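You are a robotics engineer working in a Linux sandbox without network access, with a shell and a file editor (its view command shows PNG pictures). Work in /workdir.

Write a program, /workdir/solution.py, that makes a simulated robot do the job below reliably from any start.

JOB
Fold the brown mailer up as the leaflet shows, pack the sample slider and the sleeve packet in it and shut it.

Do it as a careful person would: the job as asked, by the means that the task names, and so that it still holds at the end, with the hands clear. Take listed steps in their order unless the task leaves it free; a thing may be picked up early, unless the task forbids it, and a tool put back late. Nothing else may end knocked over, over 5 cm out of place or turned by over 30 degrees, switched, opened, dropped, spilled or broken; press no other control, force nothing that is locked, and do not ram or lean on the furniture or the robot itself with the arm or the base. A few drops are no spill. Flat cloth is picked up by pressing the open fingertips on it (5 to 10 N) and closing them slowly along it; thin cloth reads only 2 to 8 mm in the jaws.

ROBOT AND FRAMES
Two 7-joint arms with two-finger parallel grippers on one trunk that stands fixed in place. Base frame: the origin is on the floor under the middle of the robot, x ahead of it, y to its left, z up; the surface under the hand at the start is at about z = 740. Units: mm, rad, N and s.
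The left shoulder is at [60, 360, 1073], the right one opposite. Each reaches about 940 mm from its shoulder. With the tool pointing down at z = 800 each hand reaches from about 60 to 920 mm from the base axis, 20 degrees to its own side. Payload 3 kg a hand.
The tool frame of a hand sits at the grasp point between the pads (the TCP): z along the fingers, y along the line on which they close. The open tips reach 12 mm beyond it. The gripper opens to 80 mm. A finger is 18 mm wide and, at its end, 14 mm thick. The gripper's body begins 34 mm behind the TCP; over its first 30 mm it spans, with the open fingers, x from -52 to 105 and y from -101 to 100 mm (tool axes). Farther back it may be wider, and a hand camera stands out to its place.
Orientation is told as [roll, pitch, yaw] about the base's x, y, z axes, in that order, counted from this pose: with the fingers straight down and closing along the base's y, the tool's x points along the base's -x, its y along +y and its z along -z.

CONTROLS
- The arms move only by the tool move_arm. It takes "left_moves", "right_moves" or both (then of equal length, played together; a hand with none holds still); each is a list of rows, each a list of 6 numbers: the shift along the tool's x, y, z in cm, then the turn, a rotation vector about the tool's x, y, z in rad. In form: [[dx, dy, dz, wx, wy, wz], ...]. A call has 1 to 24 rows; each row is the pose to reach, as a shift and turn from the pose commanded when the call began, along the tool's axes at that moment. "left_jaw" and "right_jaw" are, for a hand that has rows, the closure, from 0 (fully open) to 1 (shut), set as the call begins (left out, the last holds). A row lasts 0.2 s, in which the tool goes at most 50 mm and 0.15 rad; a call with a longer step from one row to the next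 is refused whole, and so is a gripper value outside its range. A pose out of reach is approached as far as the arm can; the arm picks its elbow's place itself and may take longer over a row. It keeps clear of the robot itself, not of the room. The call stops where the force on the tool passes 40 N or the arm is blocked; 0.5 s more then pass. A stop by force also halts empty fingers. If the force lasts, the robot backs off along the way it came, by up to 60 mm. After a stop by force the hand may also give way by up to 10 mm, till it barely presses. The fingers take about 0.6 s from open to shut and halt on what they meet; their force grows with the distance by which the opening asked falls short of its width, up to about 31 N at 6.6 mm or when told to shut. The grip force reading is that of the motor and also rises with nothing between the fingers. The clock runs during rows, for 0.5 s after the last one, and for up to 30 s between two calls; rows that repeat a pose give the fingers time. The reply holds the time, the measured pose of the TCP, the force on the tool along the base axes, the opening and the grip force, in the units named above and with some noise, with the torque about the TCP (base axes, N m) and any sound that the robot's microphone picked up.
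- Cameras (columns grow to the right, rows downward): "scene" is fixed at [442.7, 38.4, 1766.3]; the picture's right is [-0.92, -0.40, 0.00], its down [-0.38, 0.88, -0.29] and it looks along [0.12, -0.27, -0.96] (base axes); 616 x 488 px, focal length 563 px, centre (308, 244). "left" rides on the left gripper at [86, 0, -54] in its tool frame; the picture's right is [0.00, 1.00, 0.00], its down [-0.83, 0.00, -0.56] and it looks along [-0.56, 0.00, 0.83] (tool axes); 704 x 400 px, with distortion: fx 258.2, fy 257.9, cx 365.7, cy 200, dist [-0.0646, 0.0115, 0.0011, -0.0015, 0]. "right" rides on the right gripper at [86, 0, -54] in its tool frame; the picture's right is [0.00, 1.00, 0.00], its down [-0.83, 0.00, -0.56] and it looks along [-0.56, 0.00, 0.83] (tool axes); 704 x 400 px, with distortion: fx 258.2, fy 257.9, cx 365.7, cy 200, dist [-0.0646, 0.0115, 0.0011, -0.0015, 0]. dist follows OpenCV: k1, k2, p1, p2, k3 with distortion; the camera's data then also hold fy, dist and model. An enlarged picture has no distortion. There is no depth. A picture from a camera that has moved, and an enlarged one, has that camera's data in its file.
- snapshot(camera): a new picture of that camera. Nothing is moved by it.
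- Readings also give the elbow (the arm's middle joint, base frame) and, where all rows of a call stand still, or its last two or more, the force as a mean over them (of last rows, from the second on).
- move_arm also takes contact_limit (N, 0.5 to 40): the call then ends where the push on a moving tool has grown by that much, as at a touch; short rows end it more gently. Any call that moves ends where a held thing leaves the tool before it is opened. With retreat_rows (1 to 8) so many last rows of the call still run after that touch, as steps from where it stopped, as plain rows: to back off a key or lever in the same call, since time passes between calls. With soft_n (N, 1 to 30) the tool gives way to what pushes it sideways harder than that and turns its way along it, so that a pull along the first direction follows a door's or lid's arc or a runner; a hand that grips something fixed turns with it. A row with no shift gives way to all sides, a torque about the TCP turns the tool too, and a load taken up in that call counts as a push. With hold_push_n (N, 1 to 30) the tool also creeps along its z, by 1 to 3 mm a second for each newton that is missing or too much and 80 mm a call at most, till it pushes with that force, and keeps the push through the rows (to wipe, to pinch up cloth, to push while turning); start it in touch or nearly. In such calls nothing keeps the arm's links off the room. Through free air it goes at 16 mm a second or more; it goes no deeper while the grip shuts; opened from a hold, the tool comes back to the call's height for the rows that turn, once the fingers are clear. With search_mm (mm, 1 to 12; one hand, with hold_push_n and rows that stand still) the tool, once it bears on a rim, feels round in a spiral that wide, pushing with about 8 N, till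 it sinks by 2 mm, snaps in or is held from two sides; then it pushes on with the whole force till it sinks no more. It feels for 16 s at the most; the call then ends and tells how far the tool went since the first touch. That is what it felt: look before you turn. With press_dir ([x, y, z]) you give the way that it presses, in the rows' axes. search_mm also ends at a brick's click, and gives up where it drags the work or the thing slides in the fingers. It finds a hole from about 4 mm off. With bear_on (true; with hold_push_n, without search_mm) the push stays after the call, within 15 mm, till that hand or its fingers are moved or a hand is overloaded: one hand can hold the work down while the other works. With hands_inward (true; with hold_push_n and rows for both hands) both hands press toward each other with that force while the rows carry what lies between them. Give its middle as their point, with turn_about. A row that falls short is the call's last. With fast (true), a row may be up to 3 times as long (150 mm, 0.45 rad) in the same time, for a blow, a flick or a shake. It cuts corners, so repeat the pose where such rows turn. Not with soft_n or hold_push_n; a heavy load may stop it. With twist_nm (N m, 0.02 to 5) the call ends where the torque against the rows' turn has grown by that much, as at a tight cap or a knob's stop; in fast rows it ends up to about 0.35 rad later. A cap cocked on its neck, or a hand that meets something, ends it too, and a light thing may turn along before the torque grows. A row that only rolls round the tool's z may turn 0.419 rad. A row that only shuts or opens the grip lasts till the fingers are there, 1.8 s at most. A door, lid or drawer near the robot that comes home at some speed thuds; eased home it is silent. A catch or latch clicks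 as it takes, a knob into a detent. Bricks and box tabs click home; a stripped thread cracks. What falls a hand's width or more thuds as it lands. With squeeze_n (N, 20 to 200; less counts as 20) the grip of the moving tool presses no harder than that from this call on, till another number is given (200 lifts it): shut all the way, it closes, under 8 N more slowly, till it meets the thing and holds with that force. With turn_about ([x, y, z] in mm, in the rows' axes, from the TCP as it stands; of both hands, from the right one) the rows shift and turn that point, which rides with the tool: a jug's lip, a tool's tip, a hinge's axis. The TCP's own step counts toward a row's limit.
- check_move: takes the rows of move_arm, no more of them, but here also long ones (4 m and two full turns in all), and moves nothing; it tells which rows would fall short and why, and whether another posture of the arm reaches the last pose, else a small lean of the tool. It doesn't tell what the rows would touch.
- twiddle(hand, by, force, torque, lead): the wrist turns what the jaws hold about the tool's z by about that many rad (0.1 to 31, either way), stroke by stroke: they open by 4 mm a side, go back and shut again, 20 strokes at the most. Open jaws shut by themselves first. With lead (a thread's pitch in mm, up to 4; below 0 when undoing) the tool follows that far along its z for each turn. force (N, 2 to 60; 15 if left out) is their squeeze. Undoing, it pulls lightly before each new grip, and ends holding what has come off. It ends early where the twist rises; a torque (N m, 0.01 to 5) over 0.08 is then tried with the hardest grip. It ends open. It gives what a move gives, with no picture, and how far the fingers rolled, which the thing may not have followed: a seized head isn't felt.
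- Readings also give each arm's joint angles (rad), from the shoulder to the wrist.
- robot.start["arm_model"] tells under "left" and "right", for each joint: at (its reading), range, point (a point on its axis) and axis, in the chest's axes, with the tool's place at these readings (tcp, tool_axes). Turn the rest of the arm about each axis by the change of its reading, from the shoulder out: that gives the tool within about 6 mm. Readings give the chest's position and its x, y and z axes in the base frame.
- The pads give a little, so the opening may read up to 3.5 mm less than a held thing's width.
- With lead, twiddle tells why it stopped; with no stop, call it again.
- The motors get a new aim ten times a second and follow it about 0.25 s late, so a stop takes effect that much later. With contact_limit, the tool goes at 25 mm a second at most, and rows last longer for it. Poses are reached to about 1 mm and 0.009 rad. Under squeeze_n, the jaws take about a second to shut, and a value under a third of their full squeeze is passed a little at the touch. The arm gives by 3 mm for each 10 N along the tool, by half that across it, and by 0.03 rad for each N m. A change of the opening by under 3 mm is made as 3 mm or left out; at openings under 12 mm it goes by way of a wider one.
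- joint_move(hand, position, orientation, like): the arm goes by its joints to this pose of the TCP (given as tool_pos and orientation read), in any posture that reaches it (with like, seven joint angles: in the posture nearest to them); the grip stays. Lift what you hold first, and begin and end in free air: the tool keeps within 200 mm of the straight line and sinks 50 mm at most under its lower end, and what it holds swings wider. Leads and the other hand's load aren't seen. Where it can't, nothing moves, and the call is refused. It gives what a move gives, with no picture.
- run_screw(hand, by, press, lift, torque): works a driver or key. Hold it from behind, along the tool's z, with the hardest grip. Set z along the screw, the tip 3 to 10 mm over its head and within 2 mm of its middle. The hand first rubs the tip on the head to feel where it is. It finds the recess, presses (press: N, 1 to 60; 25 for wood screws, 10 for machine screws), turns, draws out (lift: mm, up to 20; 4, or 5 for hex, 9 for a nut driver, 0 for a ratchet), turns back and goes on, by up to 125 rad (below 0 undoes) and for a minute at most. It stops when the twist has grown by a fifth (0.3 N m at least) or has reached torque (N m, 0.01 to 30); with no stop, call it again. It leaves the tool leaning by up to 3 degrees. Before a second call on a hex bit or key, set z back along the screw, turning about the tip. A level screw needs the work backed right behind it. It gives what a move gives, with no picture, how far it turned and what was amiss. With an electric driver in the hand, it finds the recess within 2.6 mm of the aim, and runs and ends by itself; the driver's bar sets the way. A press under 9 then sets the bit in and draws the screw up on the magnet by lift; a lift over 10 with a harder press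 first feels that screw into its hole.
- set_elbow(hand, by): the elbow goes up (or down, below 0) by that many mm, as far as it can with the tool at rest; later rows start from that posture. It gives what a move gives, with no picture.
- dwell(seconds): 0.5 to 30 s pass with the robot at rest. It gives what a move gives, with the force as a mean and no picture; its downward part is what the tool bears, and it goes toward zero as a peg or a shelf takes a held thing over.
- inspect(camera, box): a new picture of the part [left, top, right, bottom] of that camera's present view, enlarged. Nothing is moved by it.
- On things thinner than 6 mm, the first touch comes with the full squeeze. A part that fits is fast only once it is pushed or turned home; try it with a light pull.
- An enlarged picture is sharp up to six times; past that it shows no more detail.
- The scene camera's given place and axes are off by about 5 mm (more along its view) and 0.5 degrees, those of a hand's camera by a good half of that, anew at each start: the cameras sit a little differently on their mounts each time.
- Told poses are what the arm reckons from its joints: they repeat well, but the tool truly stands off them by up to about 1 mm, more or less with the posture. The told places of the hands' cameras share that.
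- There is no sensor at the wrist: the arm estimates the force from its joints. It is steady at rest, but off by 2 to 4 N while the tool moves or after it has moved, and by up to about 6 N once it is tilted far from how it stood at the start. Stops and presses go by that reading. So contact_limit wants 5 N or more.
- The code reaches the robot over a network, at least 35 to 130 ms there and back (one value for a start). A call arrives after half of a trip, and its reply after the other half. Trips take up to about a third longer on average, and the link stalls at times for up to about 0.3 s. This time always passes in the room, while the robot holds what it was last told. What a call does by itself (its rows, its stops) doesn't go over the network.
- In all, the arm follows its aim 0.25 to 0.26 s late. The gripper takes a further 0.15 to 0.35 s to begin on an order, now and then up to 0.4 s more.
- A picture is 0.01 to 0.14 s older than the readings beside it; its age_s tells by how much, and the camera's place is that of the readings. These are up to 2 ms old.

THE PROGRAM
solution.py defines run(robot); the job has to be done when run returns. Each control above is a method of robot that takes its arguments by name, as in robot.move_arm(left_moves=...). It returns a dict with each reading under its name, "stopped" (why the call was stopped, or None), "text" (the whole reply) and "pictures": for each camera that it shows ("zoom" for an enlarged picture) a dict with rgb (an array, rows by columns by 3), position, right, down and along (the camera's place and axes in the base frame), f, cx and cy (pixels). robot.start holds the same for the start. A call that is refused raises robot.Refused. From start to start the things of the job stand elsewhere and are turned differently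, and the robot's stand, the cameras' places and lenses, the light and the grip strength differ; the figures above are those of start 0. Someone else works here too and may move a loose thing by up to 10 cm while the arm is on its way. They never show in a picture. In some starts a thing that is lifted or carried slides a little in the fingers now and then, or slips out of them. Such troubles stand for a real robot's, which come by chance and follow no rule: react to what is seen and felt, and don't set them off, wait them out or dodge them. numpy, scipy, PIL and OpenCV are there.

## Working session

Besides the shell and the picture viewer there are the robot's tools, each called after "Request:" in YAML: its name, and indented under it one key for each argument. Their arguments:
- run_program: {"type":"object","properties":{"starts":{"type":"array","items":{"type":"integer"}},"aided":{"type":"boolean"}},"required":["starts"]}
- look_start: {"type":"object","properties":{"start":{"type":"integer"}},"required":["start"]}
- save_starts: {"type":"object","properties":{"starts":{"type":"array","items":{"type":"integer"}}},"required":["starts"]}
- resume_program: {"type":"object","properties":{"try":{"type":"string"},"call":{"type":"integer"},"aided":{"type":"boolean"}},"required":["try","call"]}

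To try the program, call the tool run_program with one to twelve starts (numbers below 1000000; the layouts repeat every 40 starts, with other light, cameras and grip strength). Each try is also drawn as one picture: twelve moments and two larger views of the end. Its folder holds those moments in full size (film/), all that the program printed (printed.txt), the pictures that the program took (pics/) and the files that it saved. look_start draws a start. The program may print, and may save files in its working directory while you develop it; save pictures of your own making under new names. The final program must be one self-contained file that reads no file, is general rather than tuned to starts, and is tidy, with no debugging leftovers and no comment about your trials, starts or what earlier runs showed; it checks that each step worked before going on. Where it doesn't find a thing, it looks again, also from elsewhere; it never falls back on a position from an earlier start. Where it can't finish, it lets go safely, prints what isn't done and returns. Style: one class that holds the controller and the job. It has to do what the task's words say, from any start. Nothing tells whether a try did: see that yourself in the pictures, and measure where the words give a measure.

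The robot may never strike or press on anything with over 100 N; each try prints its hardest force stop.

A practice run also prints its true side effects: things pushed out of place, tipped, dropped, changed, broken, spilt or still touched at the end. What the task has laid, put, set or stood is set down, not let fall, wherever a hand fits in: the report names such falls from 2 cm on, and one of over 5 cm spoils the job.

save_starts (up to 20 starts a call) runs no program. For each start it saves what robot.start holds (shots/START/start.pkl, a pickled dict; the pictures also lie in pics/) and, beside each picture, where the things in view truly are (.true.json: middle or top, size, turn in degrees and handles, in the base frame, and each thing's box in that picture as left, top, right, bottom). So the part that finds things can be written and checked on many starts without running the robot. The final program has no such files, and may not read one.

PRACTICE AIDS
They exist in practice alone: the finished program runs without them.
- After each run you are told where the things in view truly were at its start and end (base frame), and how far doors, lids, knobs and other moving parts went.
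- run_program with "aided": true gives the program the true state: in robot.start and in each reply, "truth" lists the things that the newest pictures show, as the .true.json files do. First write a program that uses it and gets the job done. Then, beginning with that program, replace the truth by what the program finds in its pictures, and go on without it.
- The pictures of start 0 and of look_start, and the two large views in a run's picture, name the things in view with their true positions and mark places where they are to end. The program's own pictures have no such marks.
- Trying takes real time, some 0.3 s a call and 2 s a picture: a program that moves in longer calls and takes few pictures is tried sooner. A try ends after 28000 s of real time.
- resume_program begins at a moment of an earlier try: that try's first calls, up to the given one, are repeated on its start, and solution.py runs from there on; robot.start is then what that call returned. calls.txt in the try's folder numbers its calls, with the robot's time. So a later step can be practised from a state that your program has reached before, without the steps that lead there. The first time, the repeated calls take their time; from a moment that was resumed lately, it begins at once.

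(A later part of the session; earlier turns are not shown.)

```bash
cd /workdir/dev; cat head.py ctl.py
```

```text
"""Fold the brown mailer, pack the slider and the sleeve packet in it and shut it.

Lengths are in mm and angles in degrees. The box frame has its origin on the table under the middle
of the mailer's floor, y toward the lid and z up. Folding motions are written in that frame for the
right hand; the left hand plays their mirror image.
"""
import re

import cv2
import numpy as np
from scipy import ndimage
from scipy.spatial.transform import Rotation

RIGHT, LEFT = 1, -1
HAND = {RIGHT: "right", LEFT: "left"}
TABLE = 740.0
CARD = 3.0
TIP = np.array([8.9, 13.0, 12.3])  # half width, thickness and reach of a fingertip
CAMERA = np.array([86.0, 0.0, -54.0])
INWARD, FORWARD, OUTWARD = 0, 90, 180  # yaws of a hand in the box frame, named for where its camera stands
SHOULDER = np.array([60.0, 360.0])
REACH = 785.0  # over the table from a shoulder, with the fingers down
STIFFNESS = 2.8  # N for each mm that the arm gives

# Postures to ask of joint_move
ELBOW_UP = [0.35, -0.1, 0.1, 2.5, 0.2, 0.8, -0.7]
WRIST_ROLLED = [0.5, 0.6, 0.0, 2.5, -1.5, 0.9, 0.7]
ELBOW_OUT = [-1.2, 0.6, 1.3, 2.5, 0.8, 1.0, 0.7]

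LOOSE = dict(x=20, y=20, yaw=10)  # spread of a pose that the pictures alone decide
MOUNT = np.array([3, 3, 5, 0.3, 0.3, 0.3, 0.2, 0.2])  # spread of a camera's shift and turn, and of its arm's tilt
WIDE = (14, 10, 6, 4, 3)  # how far from the expected silhouette edges are sought, round by round, in pixels
TRIES = 5  # for each step
HOLD = {RIGHT: (70, 50), LEFT: (75.6, 29)}  # where a hand holds the front wall: from its middle and from its crease
ITEMS = {"slider": LEFT, "packet": RIGHT}  # the half of the box that each goes into


def vec(*values):
    return np.array(values, float)


def cos_sin(angle):
    return np.cos(np.radians(angle)), np.sin(np.radians(angle))


def wrap(angle, period=360):
    return (angle + period / 2) % period - period / 2


def distance(a, b):
    return np.hypot(a["x"] - b["x"], a["y"] - b["y"])


def rot(axis, angle):
    return Rotation.from_euler(axis, angle, degrees=True).as_matrix()


def facing(yaw, lean=0, pitch=0):
    """Fingers down and turned by yaw; then the wrist leans toward +x by lean and toward -y by pitch."""
    return rot("x", pitch) @ rot("y", lean) @ rot("z", yaw) @ np.diag([-1.0, 1.0, -1.0])


def reaching(point, axes, offset):
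    """The pose that brings a place on the hand (offset, in tool axes) to a point."""
    return vec(*point) - axes @ vec(*offset), axes


def shifted(pose, *shift):
    return pose[0] + vec(*shift), pose[1]


def turned(pose, axis, angle, pivot):
    turn = rot(axis, angle)
    return vec(*pivot) + turn @ (pose[0] - vec(*pivot)), turn @ pose[1]


def mirrored(s, pose):
    flip = np.diag([s, 1.0, 1.0])
    return flip @ pose[0], flip @ pose[1] @ np.diag([1.0, s, 1.0])


def rectangle(x0, x1, y0, y1):
    return [(x0, y0), (x1, y0), (x1, y1), (x0, y1)]


def mailer_panels():
    """name: (parent, point on the crease, direction of the crease, outline in the flat blank)"""
    def both(half):
        return half + [(-x, y) for x, y in reversed(half)]

    ear = [(90, 57.2), (139.7, 57.2), (139.7, 99), (115, 113.4), (90, 115)]
    wing = [(82, 119), (92, 121.5), (101, 125.5), (110, 132), (120, 141.5), (136, 164), (136, 195.3), (82, 215.3)]
    inner = [(163.1, 51), (224, 48.4), (224, 39), (226.4, 38), (226.4, 19), (224, 18)]
    panels = {
        "floor": (None, None, None, rectangle(-93.3, 93.3, -54, 54)),
        "front": ("floor", (0, -54), (-1, 0), both([(90, -54), (90, -117), (10.5, -117), (8, -110), (3, -106.8)])),
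        "back": ("floor", (0, 54), (1, 0), rectangle(-90, 90, 54, 117)),
        "lid": ("back", (0, 117), (1, 0), rectangle(-82.3, 82.3, 117, 221.5)),
        "tuck": ("lid", (0, 221.5), (1, 0),
                 both([(77.2, 221.5), (77.2, 258), (75, 266), (70, 272.5), (63, 277), (56, 278.6)])),
    }
    for s, side in HAND.items():
        for name, parent, crease, outline in (
                ("front ear", "front", 90, [(x, -y) for x, y in ear]),
                ("back ear", "back", 90, ear),
                ("wing", "lid", 82, wing),
                ("outer", "floor", 93.3, rectangle(93.3, 156.3, -55.5, 55.5)),
                ("top", side + " outer", 156.3, rectangle(156.3, 163.1, -51, 51)),
                ("inner", side + " top", 163.1, inner + [(x, -y) for x, y in reversed(inner)])):
            panels[f"{side} {name}"] = (parent, (s * crease, 0), (0, -s), [(s * x, y) for x, y in outline])
    return panels


def slab(length, width):
    return {"body": (None, None, None, rectangle(-length / 2, length / 2, -width / 2, width / 2))}


def rim(outline):
    """Points every 3 mm round an outline, the directions along it and out of it there, and the closed ring."""
    corners = np.c_[outline, np.zeros(len(outline))]
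    sides = np.roll(corners, -1, 0) - corners
    lengths = np.linalg.norm(sides, axis=1)
    counts = np.maximum(lengths / 3, 1).astype(int)
    points = np.vstack([c + np.outer((np.arange(n) + 0.5) / n, d) for c, d, n in zip(corners, sides, counts)])
    along = np.repeat(sides / lengths[:, None], counts, 0)
    outward = np.cross(along, [0, 0, np.sign(np.cross(corners, sides).sum())])
    return points, along, outward, np.insert(points, np.cumsum(counts) - counts, corners, 0)


# What is matched in the pictures: panels, their thickness and the height of their middle.
LOOKS = {
    "mailer": (mailer_panels(), CARD, CARD / 2),
    "slider": (slab(90, 44), 18.0, 9.0),
    "packet": (slab(70, 44), 0.0, 19.0),
}


class Setback(Exception):
    """A step did not come out as it should."""


class Packer:
    def __init__(self, robot):
        self.robot = robot
        self.readings = robot.start
        self.aim = {s: self.pose(s) for s in HAND}
        self.mount = {s: np.zeros_like(MOUNT) for s in HAND}
        self.balance = {}
        self.edge = None
        self.things = {}
        self.holder = None  # the hand that holds the box by its front wall
        self.holds = {s: vec(*HOLD[s]) for s in HAND}
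        self.lifted = set()
        self.clicks = 0

    # Moving

    def keep(self, reply):
        if "left_tool_pos" in reply:
            self.readings = reply
        self.clicks += sum(line.count("click") for line in reply["text"].splitlines() if line.startswith("heard"))
        return reply

    def pose(self, s):
        turn = Rotation.from_euler("xyz", self.readings[HAND[s] + "_orientation"]).as_matrix()
        return vec(*self.readings[HAND[s] + "_tool_pos"]), turn @ facing(0)

    def gap(self, s):
        return self.readings[HAND[s] + "_finger_gap"]

    def wait(self, seconds):
        self.keep(self.robot.dwell(seconds=seconds))

    def rows(self, paths, step, turn):
        """Cut the paths of one or both hands into rows of at most step and turn."""
        rows = {s: [self.aim[s]] for s in paths}
        for goals in zip(*paths.values()):
            legs = {s: (rows[s][-1], goal[0] - rows[s][-1][0],
                        Rotation.from_matrix(rows[s][-1][1].T @ goal[1]).as_rotvec()) for s, goal in zip(paths, goals)}
            count = int(max(max(np.linalg.norm(shift) / step, np.degrees(np.linalg.norm(spin)) / turn)
                            for _, shift, spin in legs.values()) - 1e-6) + 1
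            for s, ((place, axes), shift, spin) in legs.items():
                rows[s] += [(place + shift * t, axes @ Rotation.from_rotvec(spin * t).as_matrix())
                            for t in np.arange(1, count + 1) / count]
        return {s: rows[s][1:] for s in paths}

    def send(self, rows, **options):
        for s in rows:
            place, axes = self.aim[s]
            options[HAND[s] + "_moves"] = [
                [*((p - place) @ axes / 10).tolist(), *Rotation.from_matrix(axes.T @ r).as_rotvec().tolist()]
                for p, r in rows[s]]
        return self.keep(self.robot.move_arm(**options))

    def play(self, paths, opening=None, step=40, turn=7.4, hold=0, may_stop=False, **options):
        """Move hands through lists of base-frame poses. Returns whether they came to the end. A stroke goes on
        if it was only stopped by card that slid out of the fingers or jolted the hand that holds the box."""
        rows = {s: path + path[-1:] * hold for s, path in self.rows(paths, step, turn).items()}
        jaws = {} if opening is None else {HAND[s] + "_jaw": 1 - opening / 80 for s in rows}
        chances = 3
        while any(rows.values()):
            reply = self.send({s: rows[s][:24] for s in rows}, **jaws, **options)
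            stop = reply["stopped"] or ""
            if self.holder and self.gap(self.holder) < 1:
                self.aim, self.holder = {s: self.pose(s) for s in HAND}, None
                raise Setback("the front wall slipped out of the fingers")
            if not stop and "short by" not in reply["text"]:
                self.aim.update({s: rows[s][:24][-1] for s in rows})
                rows, jaws = {s: rows[s][24:] for s in rows}, {}
                continue
            meant = dict(self.aim)
            self.aim.update({s: self.pose(s) for s in (HAND if stop else rows)})
            if may_stop:
                return False
            row = re.search(r"row (\d+)", stop)
            if not (row and chances and ("left the tool" in stop or self.holder in paths)):
                raise Setback(stop or "a pose is out of reach")
            chances -= 1
            rest = {s: rows[s][max(int(row[1]) - 1, 0):] for s in rows}
            count = max(map(len, rest.values()))
            rows = self.rows({s: rest.get(s, [meant[s]] * count) for s in HAND}, step, turn)
        return True

    def swing_arm(self, s, pose, posture=ELBOW_UP):
        """Go to a pose in a given posture; by way of an upright hand if there is no direct way."""
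        try:
            self.turn_joints(s, pose, posture)
        except self.robot.Refused:
            self.turn_joints(s, (pose[0] + [0, 0, 60], facing(0)), ELBOW_UP)
            self.turn_joints(s, pose, posture)

    def turn_joints(self, s, pose, posture):
        orientation = Rotation.from_matrix(pose[1] @ facing(0)).as_euler("xyz")
        reply = self.keep(self.robot.joint_move(hand=HAND[s], position=pose[0].tolist(),
                                                orientation=orientation.tolist(), like=posture))
        self.aim[s] = self.pose(s) if reply["stopped"] else pose
        if reply["stopped"]:
            raise Setback(reply["stopped"])

    def jaws(self, s, opening, hold=0):
        self.play({s: [self.aim[s]]}, opening, hold=hold)

    @property
    def box(self):
        return self.things["mailer"]

    def frame(self):
        return vec(self.box["x"], self.box["y"], TABLE), rot("z", self.box["yaw"])

    def to_base(self, s, pose):
        (origin, axes), (place, turn) = self.frame(), mirrored(s, pose)
        return origin + axes @ place, axes @ turn

    def to_box(self, s, pose):
        origin, axes = self.frame()
        return mirrored(s, ((pose[0] - origin) @ axes, axes.T @ pose[1]))

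    def here(self, s):
        return self.to_box(s, self.aim[s])

    def stroke(self, s, poses, opening=None, **how):
        """Move one hand through box-frame poses."""
        return self.play({s: [self.to_base(s, pose) for pose in poses]}, opening, **how)

    def withdraw(self, s):
        """Go up and out to the hand's own side, where the arm is free to change its posture."""
        place, axes = self.aim[s]
        station = vec(max(self.box["x"], 430), self.box["y"] - 290 * s, TABLE + 220)
        if np.linalg.norm(place - station) > 1:
            self.play({s: [(vec(*place[:2], max(place[2], TABLE + 110)), axes), (station, axes)]}, may_stop=True)
        return station

    def approach(self, s, pose, posture=ELBOW_UP):
        """Come to a box-frame pose from above, in a fresh posture."""
        self.swing_arm(s, (self.withdraw(s), self.to_base(s, pose)[1]), posture)
        self.stroke(s, [shifted(pose, 0, 0, max(110 - pose[0][2], 0)), pose])

    def press(self, s, point, axes, force, opening):
        """Bear down on flat card with the lower fingertip."""
        pose = vec(*point, CARD + np.abs(axes[2]) @ (TIP + [0, opening / 2, 0])), axes
        self.stroke(s, [shifted(pose, 0, 0, 12)])
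        self.stroke(s, [shifted(pose, 0, 0, 3)], step=5)
        self.stroke(s, [shifted(pose, 0, 0, -force / STIFFNESS)], step=1.2)

    def load(self, s):
        """The force with which a hand bears down, judged by how far the arm gives."""
        return (self.pose(s)[0] - self.aim[s][0])[2] * STIFFNESS

    def bear(self, s, force=10):
        """Raise or lower a hand that holds the box until it presses it on the table with this force."""
        for _ in range(5):
            missing = force - self.load(s)
            if abs(missing) < 2.5:
                return
            self.play({s: [shifted(self.aim[s], 0, 0, -min(missing / STIFFNESS, 4))]}, step=1.3)

    def holds_card(self, s):
        return 1.5 < self.gap(s) < 5

    def pinch(self, s, what):
        """Shut the fingers on card; the jolt of their first touch may halt them once."""
        path = {s: [self.aim[s]]}
        if not self.play(path, 0, hold=5, may_stop=True):
            self.play(path, 0, hold=5)
        if not self.holds_card(s):
            raise Setback(f"the fingers missed the {what}")

    def back_off(self, s):
        """Loosen the fingers and draw them back along themselves, then up."""
        place, axes = self.aim[s]
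        self.play({s: [(place, axes)]}, min(self.gap(s) + 14, 80), hold=4, may_stop=True, squeeze_n=200)
        if place[2] < TABLE + 200:
            drawn = place - 80 * axes[:, 2]
            self.play({s: [(drawn, axes), (vec(*drawn[:2], TABLE + 220), axes)]}, step=15, may_stop=True)
```

```bash
cd /workdir/dev; sed -n 1,260p job.py
```

```text
    def aim_camera(self, eye, target):
        """The hand's pose that puts its camera at eye with target in the clear part of the picture."""
        dx, dy, dz = target - eye
        tilt = np.degrees(np.arctan2(np.hypot(dx, dy), -dz))
        return reaching(eye, rot("z", np.degrees(np.arctan2(dy, dx))) @ facing(0, 22 - tilt), CAMERA)

    def overview(self, shift=(0, 0, 0)):
        """Both cameras' pictures of the whole table."""
        poses = {s: [shifted(self.aim[s], 0, 0, max(TABLE + 180 - self.aim[s][0][2], 0)),
                     shifted((vec(420, -220 * s, TABLE + 500), facing(0, 6)), *shift)] for s in HAND}
        self.play(poses, 80)
        return [self.view(s) for s in HAND]

    def survey(self, *names):
        """Find things that lie flat anywhere on the table, from further places if need be."""
        missing = list(names)
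        for shift in ((0, 0, 0), (110, 70, -70), (60, -110, -120), (-40, 0, 40)):
            views = self.overview(shift)
            if self.edge is None:
                self.read_table(views)
            for thing in list(missing):
                state = self.spot(views[0], thing) or self.spot(views[1], thing)
                if state:
                    self.things[thing] = self.fit(views, thing, state, LOOSE)[0]
                    missing.remove(thing)
            if not missing:
                return views
        raise Setback("cannot see the " + " or the ".join(missing))

    def calibrate(self):
        """Learn how the cameras sit on their mounts from views of the flat blank from several sides."""
        for s in HAND:
            self.swing_arm(s, (vec(420, -220 * s, TABLE + 500), facing(0, 6)))
        for _ in range(3):
            views = self.survey("mailer")
            middle = self.to_base(RIGHT, (vec(0, 60, 0), np.eye(3)))[0]
            for s in HAND:
                self.play({-s: [(vec(400, 400 * s, TABLE + 410), facing(0))]})
                for yaw, height, back in ((0, 380, 80), (70 * s, 330, 120), (-50 * s, 300, 26)):
                    eye = middle + rot("z", yaw) @ vec(-back, 0, height)
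                    self.play({s: [self.aim_camera(eye, middle)]}, hold=2, may_stop=True)
                    views.append(self.view(s))
            self.play({LEFT: [(vec(400, 400, TABLE + 410), facing(0))]})
            state, _ = self.fit(views, "mailer", self.box, LOOSE, calibrate=True, reaches=(10, 6, 4, 3, 3))
            if all(self.fit([view], "mailer", state, dict(x=0.1), reaches=(3,))[1] > 0.7 for view in views):
                return
            self.mount = {s: np.zeros_like(MOUNT) for s in HAND}
        raise Setback("the pictures of the blank do not agree")

    def inspect(self, **folds):
        """Look at the mailer with the free hands and bring its pose and folds up to date.
        folds: what has changed since the last look, as name=(expected angle, spread)."""
        spread = dict({name: 2 for name in LOOKS["mailer"][0] if name != "floor"}, **LOOSE)
        guess = dict(self.box)
        for name, (angle, width) in folds.items():
            guess[name.replace("_", " ")], spread[name.replace("_", " ")] = angle, width
        for back, height in ((120, 370), (70, 400)):
            origin, views = self.frame()[0], []
            for s in HAND:
                if s != self.holder:
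                    eye = vec(max(origin[0], 430) - back, origin[1] - 270 * s, TABLE + height)
                    self.withdraw(s)
                    self.swing_arm(s, self.aim_camera(eye, origin + [0, 0, 50]))
                    self.jaws(s, 80)
                    views.append(self.view(s))
            state, share = self.fit(views, "mailer", guess, spread, reaches=WIDE)
            if not self.holder and share < 0.8:
                found = self.search(views[0], "mailer", guess, 120, 40, 12)
                state, share = self.fit(views, "mailer", found, spread, reaches=WIDE)
            if share > (0.4 if self.holder else 0.75):
                self.confirm(views, state)
                return views
        raise Setback("the mailer does not look as it should")

    def confirm(self, views, state):
        """Accept a new state of the mailer if no flap that was folded shows where it stood before."""
        for fold in LOOKS["mailer"][0]:
            old, new = self.box.get(fold, 0), state.get(fold, 0)
            if abs(new - old) > 15 and self.sticks_out(views, state, fold, old) > 0.4:
                raise Setback(f"the {fold} did not stay folded")
        self.things["mailer"] = state

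    # The slider and the packet

    def pick_up(self, thing):
        """Take an item across its width, by its upper half, and lift it a little. Returns the hand."""
        for _ in range(6):
            s = RIGHT if self.things[thing]["y"] < 0 else LEFT
            self.play({s: [self.over(thing, 200), self.over(thing, 110)]}, 80, hold=1)
            state = self.spot(self.view(s), thing)
            if not state:
                self.survey(thing)
                continue
            known, self.things[thing] = self.things[thing], state
            if distance(state, known) > 15:
                continue
            self.play({s: [self.over(thing, 110), self.over(thing, 50)]}, 64)
            closer, share = self.fit([self.view(s)], thing, state, LOOSE)
            if share < 0.35 or distance(closer, state) > 5:
                continue
            if self.play({s: [self.over(thing, 20)]}, step=4, may_stop=True, contact_limit=10):
                self.jaws(s, 0, hold=4)
                self.play({s: [self.over(thing, 33)]}, step=5, may_stop=True)
                if self.carries(s):
                    return s
            self.jaws(s, 80, hold=2)
            self.play({s: [shifted(self.aim[s], 0, 0, 90)]})
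        raise Setback(f"cannot pick up the {thing}")

    def over(self, thing, height):
        """The hand's pose above an item. Beside the standing box it leans, so that its body clears the walls."""
        state = self.things[thing]
        axes = rot("z", wrap(state["yaw"], 180))
        toward_box = (self.frame()[0] - [state["x"], state["y"], 0]) @ axes[:, 1]
        roll = 10 * np.sign(toward_box) * (self.box_begun() and distance(state, self.box) < 220)
        return vec(state["x"], state["y"], TABLE + height + abs(roll) / 4), axes @ facing(0, -5, roll)

    def carries(self, s):
        return 38 < self.gap(s) < 48

    def keep_out(self, xs, ys, course):
        """The parts of the table that the blank and the hands will sweep."""
        mask = np.zeros((len(xs), len(ys)), np.uint8)

        def cover(points):
            cells = (np.asarray(points)[:, 1::-1] - [ys[0], xs[0]]) / (xs[1] - xs[0])
            cv2.fillPoly(mask, [np.round(cells).astype(np.int32)], 1)

        for state in course + [dict(x=x, y=0, yaw=-90) for x in (self.goal(), max(self.goal() - 108, 424))]:
            for panel, axes, shift in zip(LOOKS["mailer"][0].values(), *self.placed("mailer", state)):
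                cover(np.c_[panel[3], np.zeros(len(panel[3]))] @ axes.T + shift)
        goal = vec(max(self.goal(), 424), 0)
        cover(goal + rectangle(-32, 32, -345, 345))
        cover(goal + rectangle(-110, 170, -215, 215))
        return ndimage.distance_transform_edt(mask == 0) * (xs[1] - xs[0]) < 22

    def clear_away(self, thing, views, course):
        """Move an item to the nearest bare place if it lies in the way. Returns whether it did."""
        xs, ys = np.arange(self.edge - 60, self.edge + 480, 4), np.arange(-700, 700, 4)
        state = self.things[thing]
        offsets = np.stack(np.meshgrid(*[np.arange(-60, 61, 4)] * 2, [0], indexing="ij"), -1)[:, :, 0]
        footprint = (np.abs(offsets @ rot("z", state["yaw"]))[..., :2] <= LOOKS[thing][0]["body"][3][2]).all(-1)
        away = np.hypot(xs[:, None] - state["x"], ys - state["y"])
        swept = ndimage.binary_dilation(self.keep_out(xs, ys, course), footprint)
        if not swept.flat[away.argmin()]:
            return False
        view = views[int(state["y"] > 0)]
        rgb = self.from_above(view, view["rgb"], xs, ys) * self.balance[view["hand"]]
        grey = rgb.mean(2) / np.median(rgb[20:100, 70:-70].mean(2))
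        bare = (np.abs(np.log(grey + 0.01)) < 0.45) & (np.ptp(rgb, axis=2) < 0.2 * rgb.max(2)) | (away < 70)
        bare[xs < self.edge + 5] = False
        taken = swept | ndimage.binary_dilation(~ndimage.median_filter(bare, 3), footprint)
        cost = np.where(ndimage.binary_dilation(taken, iterations=5) | (xs[:, None] > self.edge + 300), np.inf, away)
        if np.isinf(cost.min()):
            raise Setback(f"there is no room to put the {thing} aside")
        row, column = np.unravel_index(cost.argmin(), cost.shape)
        s = self.pick_up(thing)
        self.things[thing].update(x=xs[row], y=ys[column])
        if self.play({s: [self.over(thing, 30)]}, step=20, may_stop=True):
            self.play({s: [self.over(thing, 19.5)]}, step=2.5, may_stop=True, contact_limit=8)
        self.jaws(s, 80, hold=2)
        return True

    def lies_in_box(self, views, thing):
        """Whether the slider's blue or the packet's white covers a part of the box's floor."""
        origin, axes = self.frame()
        level = np.stack(np.meshgrid(np.arange(-76, 77, 2), np.arange(-32, 45, 2), [21]), -1)[:, :, 0] @ axes.T + origin
        areas = []
        for view in views:
            rgb = self.sample(cv2.GaussianBlur(view["rgb"], (0, 0), 1), self.project(view, level))
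            rgb = rgb * self.balance[view["hand"]]
            blue = rgb[..., 2] > 1.3 * rgb[..., :2].max(2) + 5
            white = rgb.min(2) > np.maximum(0.72 * rgb.max(2), 2 * np.median(rgb.min(2)) + 5)
            areas.append(4 * np.sum(blue if thing == "slider" else white))
        return max(areas) > 1200

    def glance(self, s):
        """Bring the box's pose up to date with this hand's camera. Returns whether the box was found."""
        state, share = self.fit([self.view(s)], "mailer", self.box, LOOSE, reaches=WIDE)
        if share > 0.75 and distance(state, self.box) > 3:
            self.things["mailer"] = state
        return share > 0.75

    def pack(self, thing):
        """Carry an item low over the table, wide of the lid's wing, then over a side wall and down to the floor."""
        def carry(*places, axes=facing(FORWARD, 0, 5), step=20, **how):
            done = self.stroke(s, [(vec(*p), axes) for p in places], step=step, may_stop=True, **how)
            if not self.carries(s):
                raise Setback(f"the {thing} slipped out of the fingers")
            return done

        if thing in self.lifted and self.lies_in_box([self.view(s) for s in HAND], thing):
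            return
        s = self.pick_up(thing)
        self.lifted.add(thing)
        x, ((aside, behind, _), axes) = 34 * ITEMS[thing] * s, self.here(s)
        arrived = (carry((max(aside, 290), behind, 32), axes=axes)
                   and carry((290, min(behind, 20), 30), (250, -12, 30)) and self.glance(-s)
                   and carry((250, -12, 96), (x, -12, 96), (x, 2, 96), step=30))
        if arrived:
            carry((x, 2, 35.5), step=4, contact_limit=10)
        if not arrived or self.here(s)[0][2] > 48:
            carry((*self.here(s)[0][:2], 96), (250, -12, 96), (250, -12, 32))
            carry((250, -12, 20), step=2.5, contact_limit=8)
            self.things[thing].update(zip("xy", self.aim[s][0]), yaw=self.box["yaw"] + 90)
            raise Setback(f"the way into the box is not free for the {thing}")
        self.jaws(s, 52, hold=3)
        self.stroke(s, [(vec(*p), self.here(s)[1]) for p in ((x, 2, 90), (x, -14, 110), (250, -14, 140))], step=20)
        if not self.lies_in_box(self.inspect(), thing):
            raise Setback(f"the {thing} does not show in the box")

    # Bringing the blank to the table's edge

    def goal(self):
        """Where the floor's middle lies when the front wall overhangs with room for the hand under it."""
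        return np.clip(380, self.edge + 76, self.edge + 94)

    def course(self, turn, pull, count):
        """States of the blank as it turns about its centre of mass, which goes to pull short of its goal."""
        def lever(yaw):
            return 62 * vec(*cos_sin(yaw + 90))

        start = vec(self.box["x"], self.box["y"]) + lever(self.box["yaw"])
        travel = vec(self.goal() + 62 - pull, 0) - start
        states = []
        for t in np.linspace(0, 1, count + 1):
            yaw = self.box["yaw"] + turn * t
            x, y = start + travel * min(t * (2 if abs(turn) > 40 else 1), 1) - lever(yaw)
            states.append(dict(x=x, y=y, yaw=yaw))
        return states

    @staticmethod
    def notch(state, corner, clearance):
        """Where a shut hand stands in the notch between an ear and a side of the blank."""
        c, n = cos_sin(state["yaw"])
        axes = np.array([[c, -n], [n, c]])
        return vec(state["x"], state["y"]) + axes @ (corner * (vec(139.7, 55.5) + clearance + TIP[:2] @ np.abs(axes)))

    def plan_slide(self):
        """The notch for the right hand, the turn and the pull that bring the blank furthest in one go."""
        def slack(state, corner):
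            right, left = self.notch(state, corner, 1), self.notch(state, -corner, 1)
            stretch = max(np.linalg.norm(left - SHOULDER), np.linalg.norm(right * [1, -1] - SHOULDER))
            return min(REACH - stretch, min(left[0], right[0]) - 240, (left - right)[1] - 70)

        wanted, plans = wrap(-90 - self.box["yaw"]), []
        for corner in (vec(1, 1), vec(1, -1), vec(-1, 1), vec(-1, -1)):
            for pull in (0, 28, 55):
                for turn in np.linspace(wanted, 0, int(abs(wanted) / 4) + 2):
                    room = min(slack(state, corner) for state in self.course(turn, pull, 12))
                    if room > 0:
                        plans.append((abs(wanted - turn) + pull / 4 - room / 1000, corner, turn, pull))
                        break
        if not plans:
            raise Setback("the blank lies out of reach")
        return min(plans, key=lambda plan: plan[0])[1:]

    def herd(self, corner, turn, pull):
        """Slide and turn the blank with a fingertip in each of two opposite notches of its outline."""
```

```bash
cd /workdir/dev; sed -n 260,735p job.py
```

```text
        """Slide and turn the blank with a fingertip in each of two opposite notches of its outline."""
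        def tips(states, clearance, heights):
            return {s: [(vec(*self.notch(state, corner * s, clearance), TABLE + TIP[2] + heights[s]), facing(0))
                        for state in states] for s in HAND}

        def skim(states, clearance, **how):
            done = self.play(tips(states, clearance, heights), may_stop=True, **how)
            for s in HAND:
                heights[s] += 0.8 * (TABLE + TIP[2] + 1.3 - self.pose(s)[0][2])
            return done

        self.play({s: [(vec(self.box["x"], self.box["y"] - 250 * s, TABLE + 180), facing(0))] for s in HAND})
        self.play(tips([self.box], 12, dict.fromkeys(HAND, 110)), may_stop=True)
        state, share = self.fit([self.view(s) for s in HAND], "mailer", self.box, LOOSE)
        if share < 0.6 or distance(state, self.box) > 6:
            return
        self.things["mailer"] = state
        legs = int((np.radians(abs(turn)) * 200 + distance(state, self.course(turn, pull, 1)[1])) / 40) + 1
        course = self.course(turn, pull, 4 * legs)
        heights = dict.fromkeys(HAND, 1.3)
        if (self.play(tips([state], 12, dict.fromkeys(HAND, 10)), 0, may_stop=True)
                and skim([state], 12) and skim([state], 12) and skim([state], 1, step=4)
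                and all(skim(course[first:first + 4], 1) for first in range(1, len(course), 4))):
            self.play(tips(course[-1:], 5, dict.fromkeys(HAND, 13)), may_stop=True)
        self.play({s: [shifted(self.aim[s], 0, 0, 100)] for s in HAND}, may_stop=True)

    def lay_out(self):
        """Lay the blank with its lid away from the robot and its front wall over the table's edge."""
        for _ in range(14):
            views = self.survey("mailer", *ITEMS)
            plan = self.plan_slide()
            if any(self.clear_away(thing, views, self.course(*plan[1:], 40)) for thing in ITEMS):
                continue
            errors = wrap(self.box["yaw"] + 90), self.box["x"] - self.goal() - 1, self.box["y"]
            if (np.abs(errors) < [2.5, 5, 12]).all():
                return
            self.herd(*plan)
        raise Setback("cannot bring the blank to the table's edge")

    # Folding

    @staticmethod
    def on_front(x, depth, wall=90, lean=0, floor=0, slack=0):
        """A grip on the front wall, depth from its crease, while the floor is tipped up about the back crease."""
        (cf, sf), (cw, sw) = cos_sin(floor), cos_sin(wall)
        place = vec(x, 54 - (108 - slack) * cf - depth * cw, CARD / 2 + (108 - slack) * sf + depth * sw)
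        return place, facing(OUTWARD, lean, 90 - wall)

    def raise_front(self):
        """Pin the blank, lift its front wall where it overhangs the table's edge and take hold of it."""
        def lift(angle, radius=62.3, pitch=30, along=-2, opening=80):
            c, n = cos_sin(angle)
            point = 70, -54 - radius * c - 1.5 * n, 1.5 + radius * n - 1.5 * c
            return reaching(point, facing(OUTWARD, 5 - pitch * 2 / 3, pitch), (0, opening / 2, along))

        if not self.box_begun():
            self.lay_out()
        self.inspect(front=(self.box.get("front", 0), 10))
        pin, start = facing(OUTWARD, 28, 0.4), int(np.clip(self.box["front"] - 2, 0, 60))
        self.approach(LEFT, (vec(35, 58, 80), pin))
        self.approach(RIGHT, shifted(lift(start, 78, 24), 0, 0, 70), WRIST_ROLLED)
        self.press(LEFT, (35, 58), pin, 22, 80)
        self.stroke(RIGHT, [lift(start, 78, 24), lift(start - 8, 73), lift(start - 8)], step=20)
        self.stroke(RIGHT, [lift(angle) for angle in range(start, 67, 6)] + [lift(66)], step=8)
        self.box["front"] = 40
        self.jaws(RIGHT, 48)
        self.stroke(RIGHT, [lift(86, 45, 18, TIP[2], 48)], step=8)
        for _ in range(3):
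            self.jaws(RIGHT, 16)
            self.stroke(RIGHT, [lift(106, 38, 0, TIP[2], 16)], step=4, turn=4, hold=2)
            self.stroke(RIGHT, [self.on_front(*HOLD[RIGHT], 90, 5)], step=4)
            self.pinch(RIGHT, "front wall")
            if self.load(RIGHT) < 10:
                break
        else:
            raise Setback("the front wall's edge is caught in the fingers")
        self.holder = RIGHT
        self.box["front"] = 90
        self.stroke(LEFT, [(vec(35, 58, 35), pin)])

    def raise_back(self):
        """Hold the lid down and tip the floor over by the front wall, to break the back crease."""
        def tipped(angles, slack=0):
            return [self.on_front(*HOLD[RIGHT], max(90, a - 8), 5, a, slack * min(a / 15, 1)) for a in angles]

        prop = facing(OUTWARD, 30)
        self.hold(RIGHT)
        self.slide(np.clip(424, self.box["x"] - 108, self.box["x"]))
        if self.box.get("back", 0) < 45:
            self.approach(LEFT, (vec(60, 200, 45), prop))
            self.jaws(LEFT, 20)
            self.press(LEFT, (60, 200), prop, 15, 0)
            self.stroke(RIGHT, tipped(range(8, 113, 8), 1))
            self.stroke(LEFT, [(vec(60, 200, 22), prop), (vec(70, 222, 30), prop), (vec(250, 222, 110), prop)])
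            self.stroke(RIGHT, tipped(range(118, 143, 6), 1))
            self.wait(9)
            self.box["back"] = 69
            self.stroke(RIGHT, tipped(range(140, 5, -10)))
        self.stroke(RIGHT, tipped([0]), step=3)
        self.slide(max(self.goal(), 424))
        self.bear(RIGHT)
        self.inspect(back=(69, 6))
        if self.box["back"] < 58:
            raise Setback("the back wall does not stay up")

    def slide(self, x):
        """Push or pull the held box along the table."""
        self.play({self.holder: [shifted(self.aim[self.holder], x - self.box["x"], 0, 0)]}, step=15)
        self.box["x"] = x

    def fold_ears(self, s):
        """Sweep one side's two ears inward with a fingertip and hold each until its crease has set."""
        def sweeping(x, y, z, pitch):
            return reaching((x, y, z), facing(FORWARD, np.clip((110 - x) / 5, 0, 10), pitch), (0, 46.5, 8))

        def front(x, y, z=32):
            return sweeping(x, y, z, 0)

        def back(x, y, z=33):
            return sweeping(x, y, z, 22)

        def behind(x, y, z=28):
            return reaching((x, y, z), facing(OUTWARD, 38), (0, -21.5, 8))

        self.hold(-s)
        self.approach(s, front(165, -80, 100))
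        self.stroke(s, [front(*p) for p in ((165, -80), (141, -75), (139, -50), (129, -35), (115, -25), (102, -18),
                                            (87, -14), (73, -17), (60, -21), (50, -26))], step=10)
        self.wait(3)
        self.stroke(s, [front(*p) for p in ((60, -21), (78, -20), (98, -22), (125, -22), (190, -22, 90))], step=15)
        self.stroke(s, [behind(190, 88, 90)], 30)
        self.confirm([self.view(s)], {**self.box, HAND[s] + " front ear": 91})
        self.stroke(s, [behind(*p) for p in ((170, 88), (132, 88), (132, 60), (125, 40), (111, 20), (140, 30),
                                             (180, 40))], step=12)
        self.stroke(s, [behind(200, 30, 80), back(175, 30, 70)], 80)
        self.stroke(s, [back(*p) for p in ((158, 30), (155, 60), (138, 58), (124, 40), (106, 24), (92, 20), (78, 22),
                                           (62, 30), (52, 38))], step=10)
        self.wait(3)
        self.stroke(s, [back(*p) for p in ((62, 30), (78, 22), (102, 18), (125, 18), (190, 20, 90))], step=15)
        self.inspect(**{HAND[s] + "_back_ear": (91, 2)})

    def tilt_front(self, wall):
        """Turn the held front wall about its crease to this angle."""
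        start = self.here(self.holder)
        turn = 90 - np.degrees(np.arcsin(-start[1][2, 1])) - wall
        count = int(abs(turn) / 4) + 1
        self.stroke(self.holder, [turned(start, "x", turn * (i + 1) / count, (0, -54, 0)) for i in range(count)])
        self.box["front"] = wall

    def straddle_front(self, s, opening, posture=ELBOW_UP):
        """Lower the open fingers over the front wall, near this hand's end of it."""
        (x, depth), wall = self.holds[s], self.box["front"]
        axes = facing(OUTWARD, 5, min(90 - wall, 15))
        above, grip = ((self.on_front(x, d, wall)[0], axes) for d in (85, depth))
        self.approach(s, shifted(grip, 15, 0, 80), posture)
        self.jaws(s, opening)
        self.stroke(s, [above, grip], step=10)

    def hold(self, s):
        """See to it that this hand, and this hand alone, holds the unfinished box."""
        if not self.holder:
            self.straddle_front(RIGHT, 36, WRIST_ROLLED)
            self.jaws(RIGHT, 12, hold=3)
            self.stroke(RIGHT, [self.on_front(*HOLD[RIGHT], 90, 5)], step=4, turn=2)
            self.pinch(RIGHT, "front wall")
            self.holder = RIGHT
            self.bear(RIGHT)
            self.inspect(front=(90, 1))
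        if self.holder != s:
            self.tilt_front(85 if s == LEFT else 90)
            self.straddle_front(s, 16)
            self.pinch(s, "front wall")
            self.holder, old = s, self.here(-s)
            self.jaws(-s, 16)
            self.stroke(-s, [shifted(old, 0, 0, 60)])
            self.stroke(-s, [shifted(old, 150, 0, 110)], may_stop=True)
            self.bear(s)
            self.inspect()

    def shift_hold(self, outward):
        """Pass the box to the right hand, so that the left will take it afresh a little further in or out."""
        if self.holder == LEFT:
            self.holds[LEFT][0] += outward
            self.hold(RIGHT)

    @staticmethod
    def lower_tip(x, z, lean, opening):
        """A hand that closes across a side wall, with the end of its outer finger at x and z."""
        return reaching((x, 0, z), facing(FORWARD, lean), (0, -opening / 2, TIP[2]))

    def raise_side(self, s):
        """Tip the box to get a fingertip under a side, and fold the outer wall up."""
        def tip(x, z):
            return self.lower_tip(x, z, 40, 80)

        def arc(angle, radius=110):
            c, n = cos_sin(angle)
            return tip(93.3 + radius * c + 2 * n, 1.5 + radius * n - 2 * c)

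        self.hold(-s)
        self.clicks = 0
        grip = self.to_box(-s, self.pose(-s))[0], self.here(-s)[1]
        self.approach(s, tip(260, 80))
        self.stroke(-s, [turned(grip, "y", angle, (93.3, 0, 0)) for angle in (0, 2, 4, 6, 8)])
        self.stroke(s, [tip(250, 16), tip(205, 16)], step=15)
        self.stroke(-s, [turned(grip, "y", angle, (93.3, 0, 0)) for angle in (6, 4, 2, 0)])
        self.bear(-s, 12)
        self.stroke(s, [arc(angle) for angle in (20, 35, 50, 65, 80, 95)], step=15)
        self.wait(2)
        self.stroke(s, [arc(75), arc(55, 112), tip(185, 130), tip(240, 130)], step=20)
        self.inspect(**{HAND[s] + "_outer": (46, 8)})
        if self.box[HAND[s] + " outer"] < 30:
            self.shift_hold(-1)
            raise Setback(f"the {HAND[s]} wall did not come up")

    def square_up(self, s):
        """Pull the back wall upright by a lid wing and lean the holding hand in, so that its palm keeps
        the back ear down."""
        def hook(x, y, z=135):
            return reaching((x, y, z), facing(INWARD, 72), (0, 40, 8))

        reach = 47
        for _ in range(3):
            self.tilt_front(85)
            self.approach(s, hook(190, 130))
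            self.stroke(s, [hook(112, 130), hook(112, reach)], step=12)
            self.tilt_front(92.5)
            self.bear(-s, 14)
            self.stroke(s, [hook(112, 153), hook(112, 115), hook(190, 115)], step=12)
            self.inspect(back=(88, 8), lid=(-1, 2), front=(91.5, 1))
            if 85.5 < self.box["back"] < 90:
                return
            reach += np.clip(2 * (self.box["back"] - 88), -5, 5)
        if self.box[HAND[s] + " top"] < 20:  # beside a wall that is half rolled the other hand has no room
            self.shift_hold(1.5)
            raise Setback("the back wall does not stay upright")

    def roll_side(self, s):
        """Roll the inner wall over the ears and press its two tabs into the floor."""
        tip = self.lower_tip
        self.hold(-s)
        if self.clicks < 2:
            if not self.box_firm() and not (85.5 < self.box["back"] < 90 and self.box["front"] > 89):
                self.square_up(s)
            self.approach(s, tip(240, 130, 55, 42))
            self.stroke(s, [tip(240, 50, 55, 42)], 42)
            self.stroke(s, [tip(*p, 42) for p in ((190, 41, 55), (96, 41, 55), (95.5, 40, 40), (95.5, 40, 12),
                                                  (95.5, 36, 0), (95.5, 23, 0))], step=10, turn=4.6)
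            for opening in (32, 22):
                self.stroke(s, [tip(95.5, 23, 0, opening)], opening, hold=3, may_stop=True)
            for height in (12, 10, 9, 9):
                if self.clicks < 2:
                    self.clamp_side(s)
                    self.loosen(s)
                    self.seat_side(s, height)
            self.seat_side(s, 8)
            self.jaws(s, 24)
            self.stroke(s, [tip(95, 100, 0, 9.8), tip(200, 130, 0, 9.8)])
        folds = [f"{HAND[s]} {name}" for name in ("outer", "top", "inner", "front ear", "back ear")]
        if self.clicks < 2:
            self.box.update(zip(folds, (52, 42, 68)))
            raise Setback(f"the {HAND[s]} wall's tabs did not click home")
        self.box.update(zip(folds, (90, 86, 94, 90, 90)), back=89)
        self.tilt_front(89.5)
        self.bear(-s)
        self.inspect()

    def clamp_side(self, s):
        """Squeeze the inner wall against the outer one, and rock the hand where the tabs drag on the floor."""
        self.bear(-s, 12)
        self.stroke(s, [self.lower_tip(95, 23, 0, min(self.gap(s), 16))], 0, hold=6, may_stop=True, squeeze_n=20)
        for lean in (2, 4, 6, 8, 10):
            if self.gap(s) > 10:
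                self.stroke(s, [self.lower_tip(95, 23, lean, self.gap(s))], hold=1, may_stop=True)
        self.stroke(s, [self.lower_tip(95, 23, 0, 9.8)], turn=2, may_stop=True)
        self.bear(-s, 12)

    def loosen(self, s):
        """Hold a side wall so lightly that the fingers slide down it until the palm presses on its top."""
        opening = 8.8
        for _ in range(5):
            self.play({s: [self.aim[s]]}, 15, hold=1, may_stop=True, squeeze_n=200)
            self.play({s: [self.aim[s]]}, opening, hold=4, may_stop=True)
            if self.gap(s) > 10.3:
                opening -= 0.5
            elif self.readings[HAND[s] + "_gripper_force"] > 9:
                opening += 0.5
            else:
                return

    def seat_side(self, s, height):
        """Press on a side wall's top with the palm. Lean the front wall out if its corner may be in the way."""
        self.stroke(s, [self.lower_tip(95, height, 0, 9.8)], step=1.3, may_stop=True)
        if self.clicks < 2 and not self.box_firm():
            self.tilt_front(88.5)
        self.stroke(s, [self.lower_tip(95, 23, 0, 9.8)], step=4, may_stop=True)

    def take_front(self, s):
        """Grip the finished box by its front wall, coming in ahead of the lid's wings."""
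        if self.holder == s:
            return
        grip = self.on_front(30, 50)
        self.approach(s, (vec(170, -112, 95), grip[1]))
        self.stroke(s, [shifted(grip, 0, -58, 41), shifted(grip, 0, -22, 38), shifted(grip, 0, -22, 0), grip], step=20)
        self.pinch(s, "front wall")
        self.holder = s
        self.bear(s)

    def let_go(self, **folds):
        """Let go of the finished box and look at it."""
        if self.holder:
            s, self.holder = self.holder, None
            grip = self.here(s)
            self.jaws(s, 80, hold=3)
            self.stroke(s, [shifted(grip, 0, -22, 4), shifted(grip, 0, -22, 42), shifted(grip, 0, -58, 48)], step=20)
        self.inspect(**folds)

    def fold_wing(self, s):
        """Sweep a wing forward and in, then pinch it flat against the lid so that it stays square."""
        def finger(x, y, opening=48):
            return reaching((x, y, 124), facing(INWARD, 80), (0, -opening / 2, TIP[2]))

        self.take_front(-s)
        self.approach(s, finger(190, 105))
        self.jaws(s, 48)
        self.stroke(s, [finger(*p) for p in ((120, 100), (118, 50), (104, 32), (84, 24), (64, 23), (50, 32),
                                             (47, 36))], step=10)
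        self.stroke(s, [finger(47, 43, 17)], 17, hold=3)
        self.wait(2.5)
        self.stroke(s, [finger(47, 36)], 48, hold=2)
        self.stroke(s, [finger(64, 23), finger(100, 23), finger(190, 23)], step=15)
        self.withdraw(s)
        self.let_go(**{HAND[s] + "_wing": (91, 6)})

    def turn_box(self, s):
        """Turn the box by its front wall so that its back faces the other hand."""
        self.take_front(s)
        self.bear(s, 3)
        start, origin, turn = self.aim[s], self.frame()[0], wrap(90 * s - 90 - self.box["yaw"])
        shift = vec(max(490 - origin[0], 0), -origin[1], 0)
        self.play({s: [shifted(turned(start, "z", turn * t, origin), *shift * t) for t in np.arange(1, 16) / 15]})
        self.box.update(x=origin[0] + shift[0], y=0, yaw=wrap(self.box["yaw"] + turn))
        self.let_go()

    @staticmethod
    def along_tuck(lid, tuck, far, off=0):
        """A point so far along the tuck from its crease, and off its middle plane to the outside."""
        (cl, sl), (c, n) = cos_sin(lid), cos_sin(lid + tuck)
        return vec(0, 54 - 104.5 * sl - far * n + off * c, 64.5 + 104.5 * cl + far * c + off * n)

    def fold_tuck(self, s):
        """Bend the tuck forward by its free edge and hold it until its crease has set."""
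        def grip(lid, tuck, far=52):
            return self.along_tuck(lid, tuck, far), facing(INWARD, 0, lid + tuck)

        self.approach(s, grip(0, 0, 110))
        self.stroke(s, [grip(0, 0)], step=15)
        self.pinch(s, "tuck")
        self.stroke(s, [grip(-min(6, angle / 5), angle) for angle in range(7, 92, 7)])
        self.wait(9)
        if not self.holds_card(s):
            raise Setback("the tuck slipped out of the fingers")
        self.stroke(s, [grip(-4, angle) for angle in range(85, 50, -8)])
        self.jaws(s, 48)
        self.box["tuck"] = 53
        self.stroke(s, [grip(-4, 53, 110)], step=15)

    def back_up(self, s):
        """Set two fingertips against the back wall, so that the box cannot slide away."""
        axes = rot("z", 90) @ facing(INWARD, 74)
        self.approach(s, (vec(0, 120, 90), axes), ELBOW_OUT)
        self.stroke(s, [(vec(0, 95, 52), axes), (vec(0, 68.3, 52), axes)], step=8)

    def close_lid(self, s):
        """Lower the lid with one fingertip curling the tuck in behind the front wall and the other on top."""
        opening = 32

        def straddle(lid, tuck, pitch=12):
            axes = facing(INWARD, 0, pitch)
            c, n = cos_sin(min(lid + tuck - pitch, 90))
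            lid_normal = vec(0, *cos_sin(lid))
            root = self.along_tuck(lid, tuck, 0, CARD / 2)
            along = self.along_tuck(lid, tuck, 1, CARD / 2) - root
            deepest = (CARD / 2 - (root + opening * axes[:, 1] - [0, 54, 64.5]) @ lid_normal) / (along @ lid_normal)
            point = self.along_tuck(lid, tuck, min(38 - TIP[1] * n, deepest), CARD / 2 + TIP[1] * c)
            return reaching(point, axes, (0, -opening / 2, TIP[2]))

        def on_lid(lid, y, pitch=0):
            c, n = cos_sin(lid)
            point = 0, y, 64.5 + ((54 - y) * c + CARD / 2) / n
            return reaching(point, facing(INWARD, 0, pitch), (0, opening / 2, TIP[2]))

        self.stroke(s, [shifted(straddle(0, 53), 0, -10, 45)], opening)
        self.stroke(s, [shifted(straddle(0, 53), 0, -6, 8)])
        self.stroke(s, [straddle(*p) for p in ((0, 53), (5, 59), (12, 70), (20, 82), (28, 93), (36, 103), (44, 112),
                                               (52, 119, 14), (58, 119, 18), (64, 114, 20), (70, 108, 20))], step=5)
        for point in ((72, -16, 12), (76, -22, 4), (82, -25), (87, -25), (92, -25)):
            self.stroke(s, [on_lid(*point)], step=3)
        self.wait(8)
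        self.stroke(s, [shifted(self.here(s), 0, 0, 8), shifted(self.here(s), 0, 0, 70)], step=10)
        self.stroke(-s, [shifted(self.here(-s), 0, 40, 0), shifted(self.here(-s), 0, 70, 100)])

    def shut(self):
        self.back_up(RIGHT)
        if self.box["tuck"] < 40:
            self.fold_tuck(LEFT)
        self.close_lid(LEFT)
        self.inspect(lid=(90, 5), tuck=(90, 2))
        if self.box["lid"] < 84:
            raise Setback("the lid does not stay down")

    # The job

    def steps(self):
        return [("finding the blank", self.calibrate),
                ("raising the front wall", self.raise_front),
                ("raising the back wall", self.raise_back),
                ("folding the left ears in", self.fold_ears, LEFT),
                ("folding the right ears in", self.fold_ears, RIGHT),
                ("raising the right wall", self.raise_side, RIGHT),
                ("locking the right wall", self.roll_side, RIGHT),
                ("raising the left wall", self.raise_side, LEFT),
                ("locking the left wall", self.roll_side, LEFT),
                ("letting the box stand", self.let_go),
                ("packing the slider", self.pack, "slider"),
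                ("packing the sleeve packet", self.pack, "packet"),
                ("folding the left wing", self.fold_wing, LEFT),
                ("folding the right wing", self.fold_wing, RIGHT),
                ("turning the box", self.turn_box, LEFT),
                ("shutting the lid", self.shut)]

    def box_begun(self):
        return "mailer" in self.things and self.box.get("front", 0) > 20

    def box_firm(self):
        """Whether a locked side wall keeps the front and back walls up."""
        return self.box["right top"] > 65

    def recover(self):
        """Draw the working hands back, and look at the mailer afresh."""
        for s in HAND:
            if s != self.holder:
                self.back_off(s)
        if self.holder:
            self.bear(self.holder)
        if self.box_begun():
            sprung = dict(front=(50, 15), back=(min(self.box["back"], 70), 15))
            self.inspect(**({} if self.holder or self.box_firm() else sprung))

    def attempt(self, step, *arguments):
        for tries_left in reversed(range(TRIES)):
            try:
                if tries_left < TRIES - 1:
                    self.recover()
                return step(*arguments)
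            except (Setback, self.robot.Refused) as setback:
                if not tries_left:
                    raise
                print(f"Trying again: {setback}.")

    def run(self):
        steps = self.steps()
        try:
            while steps:
                self.attempt(*steps[0][1:])
                steps.pop(0)
            print("The mailer is folded, packed and shut.")
        except (Setback, self.robot.Refused) as trouble:
            self.holder = None
            for s in HAND:
                self.back_off(s)
            print(f"Stopped: {trouble}. Not done: {', '.join(step[0] for step in steps)}.")


def run(robot):
    Packer(robot).run()
```

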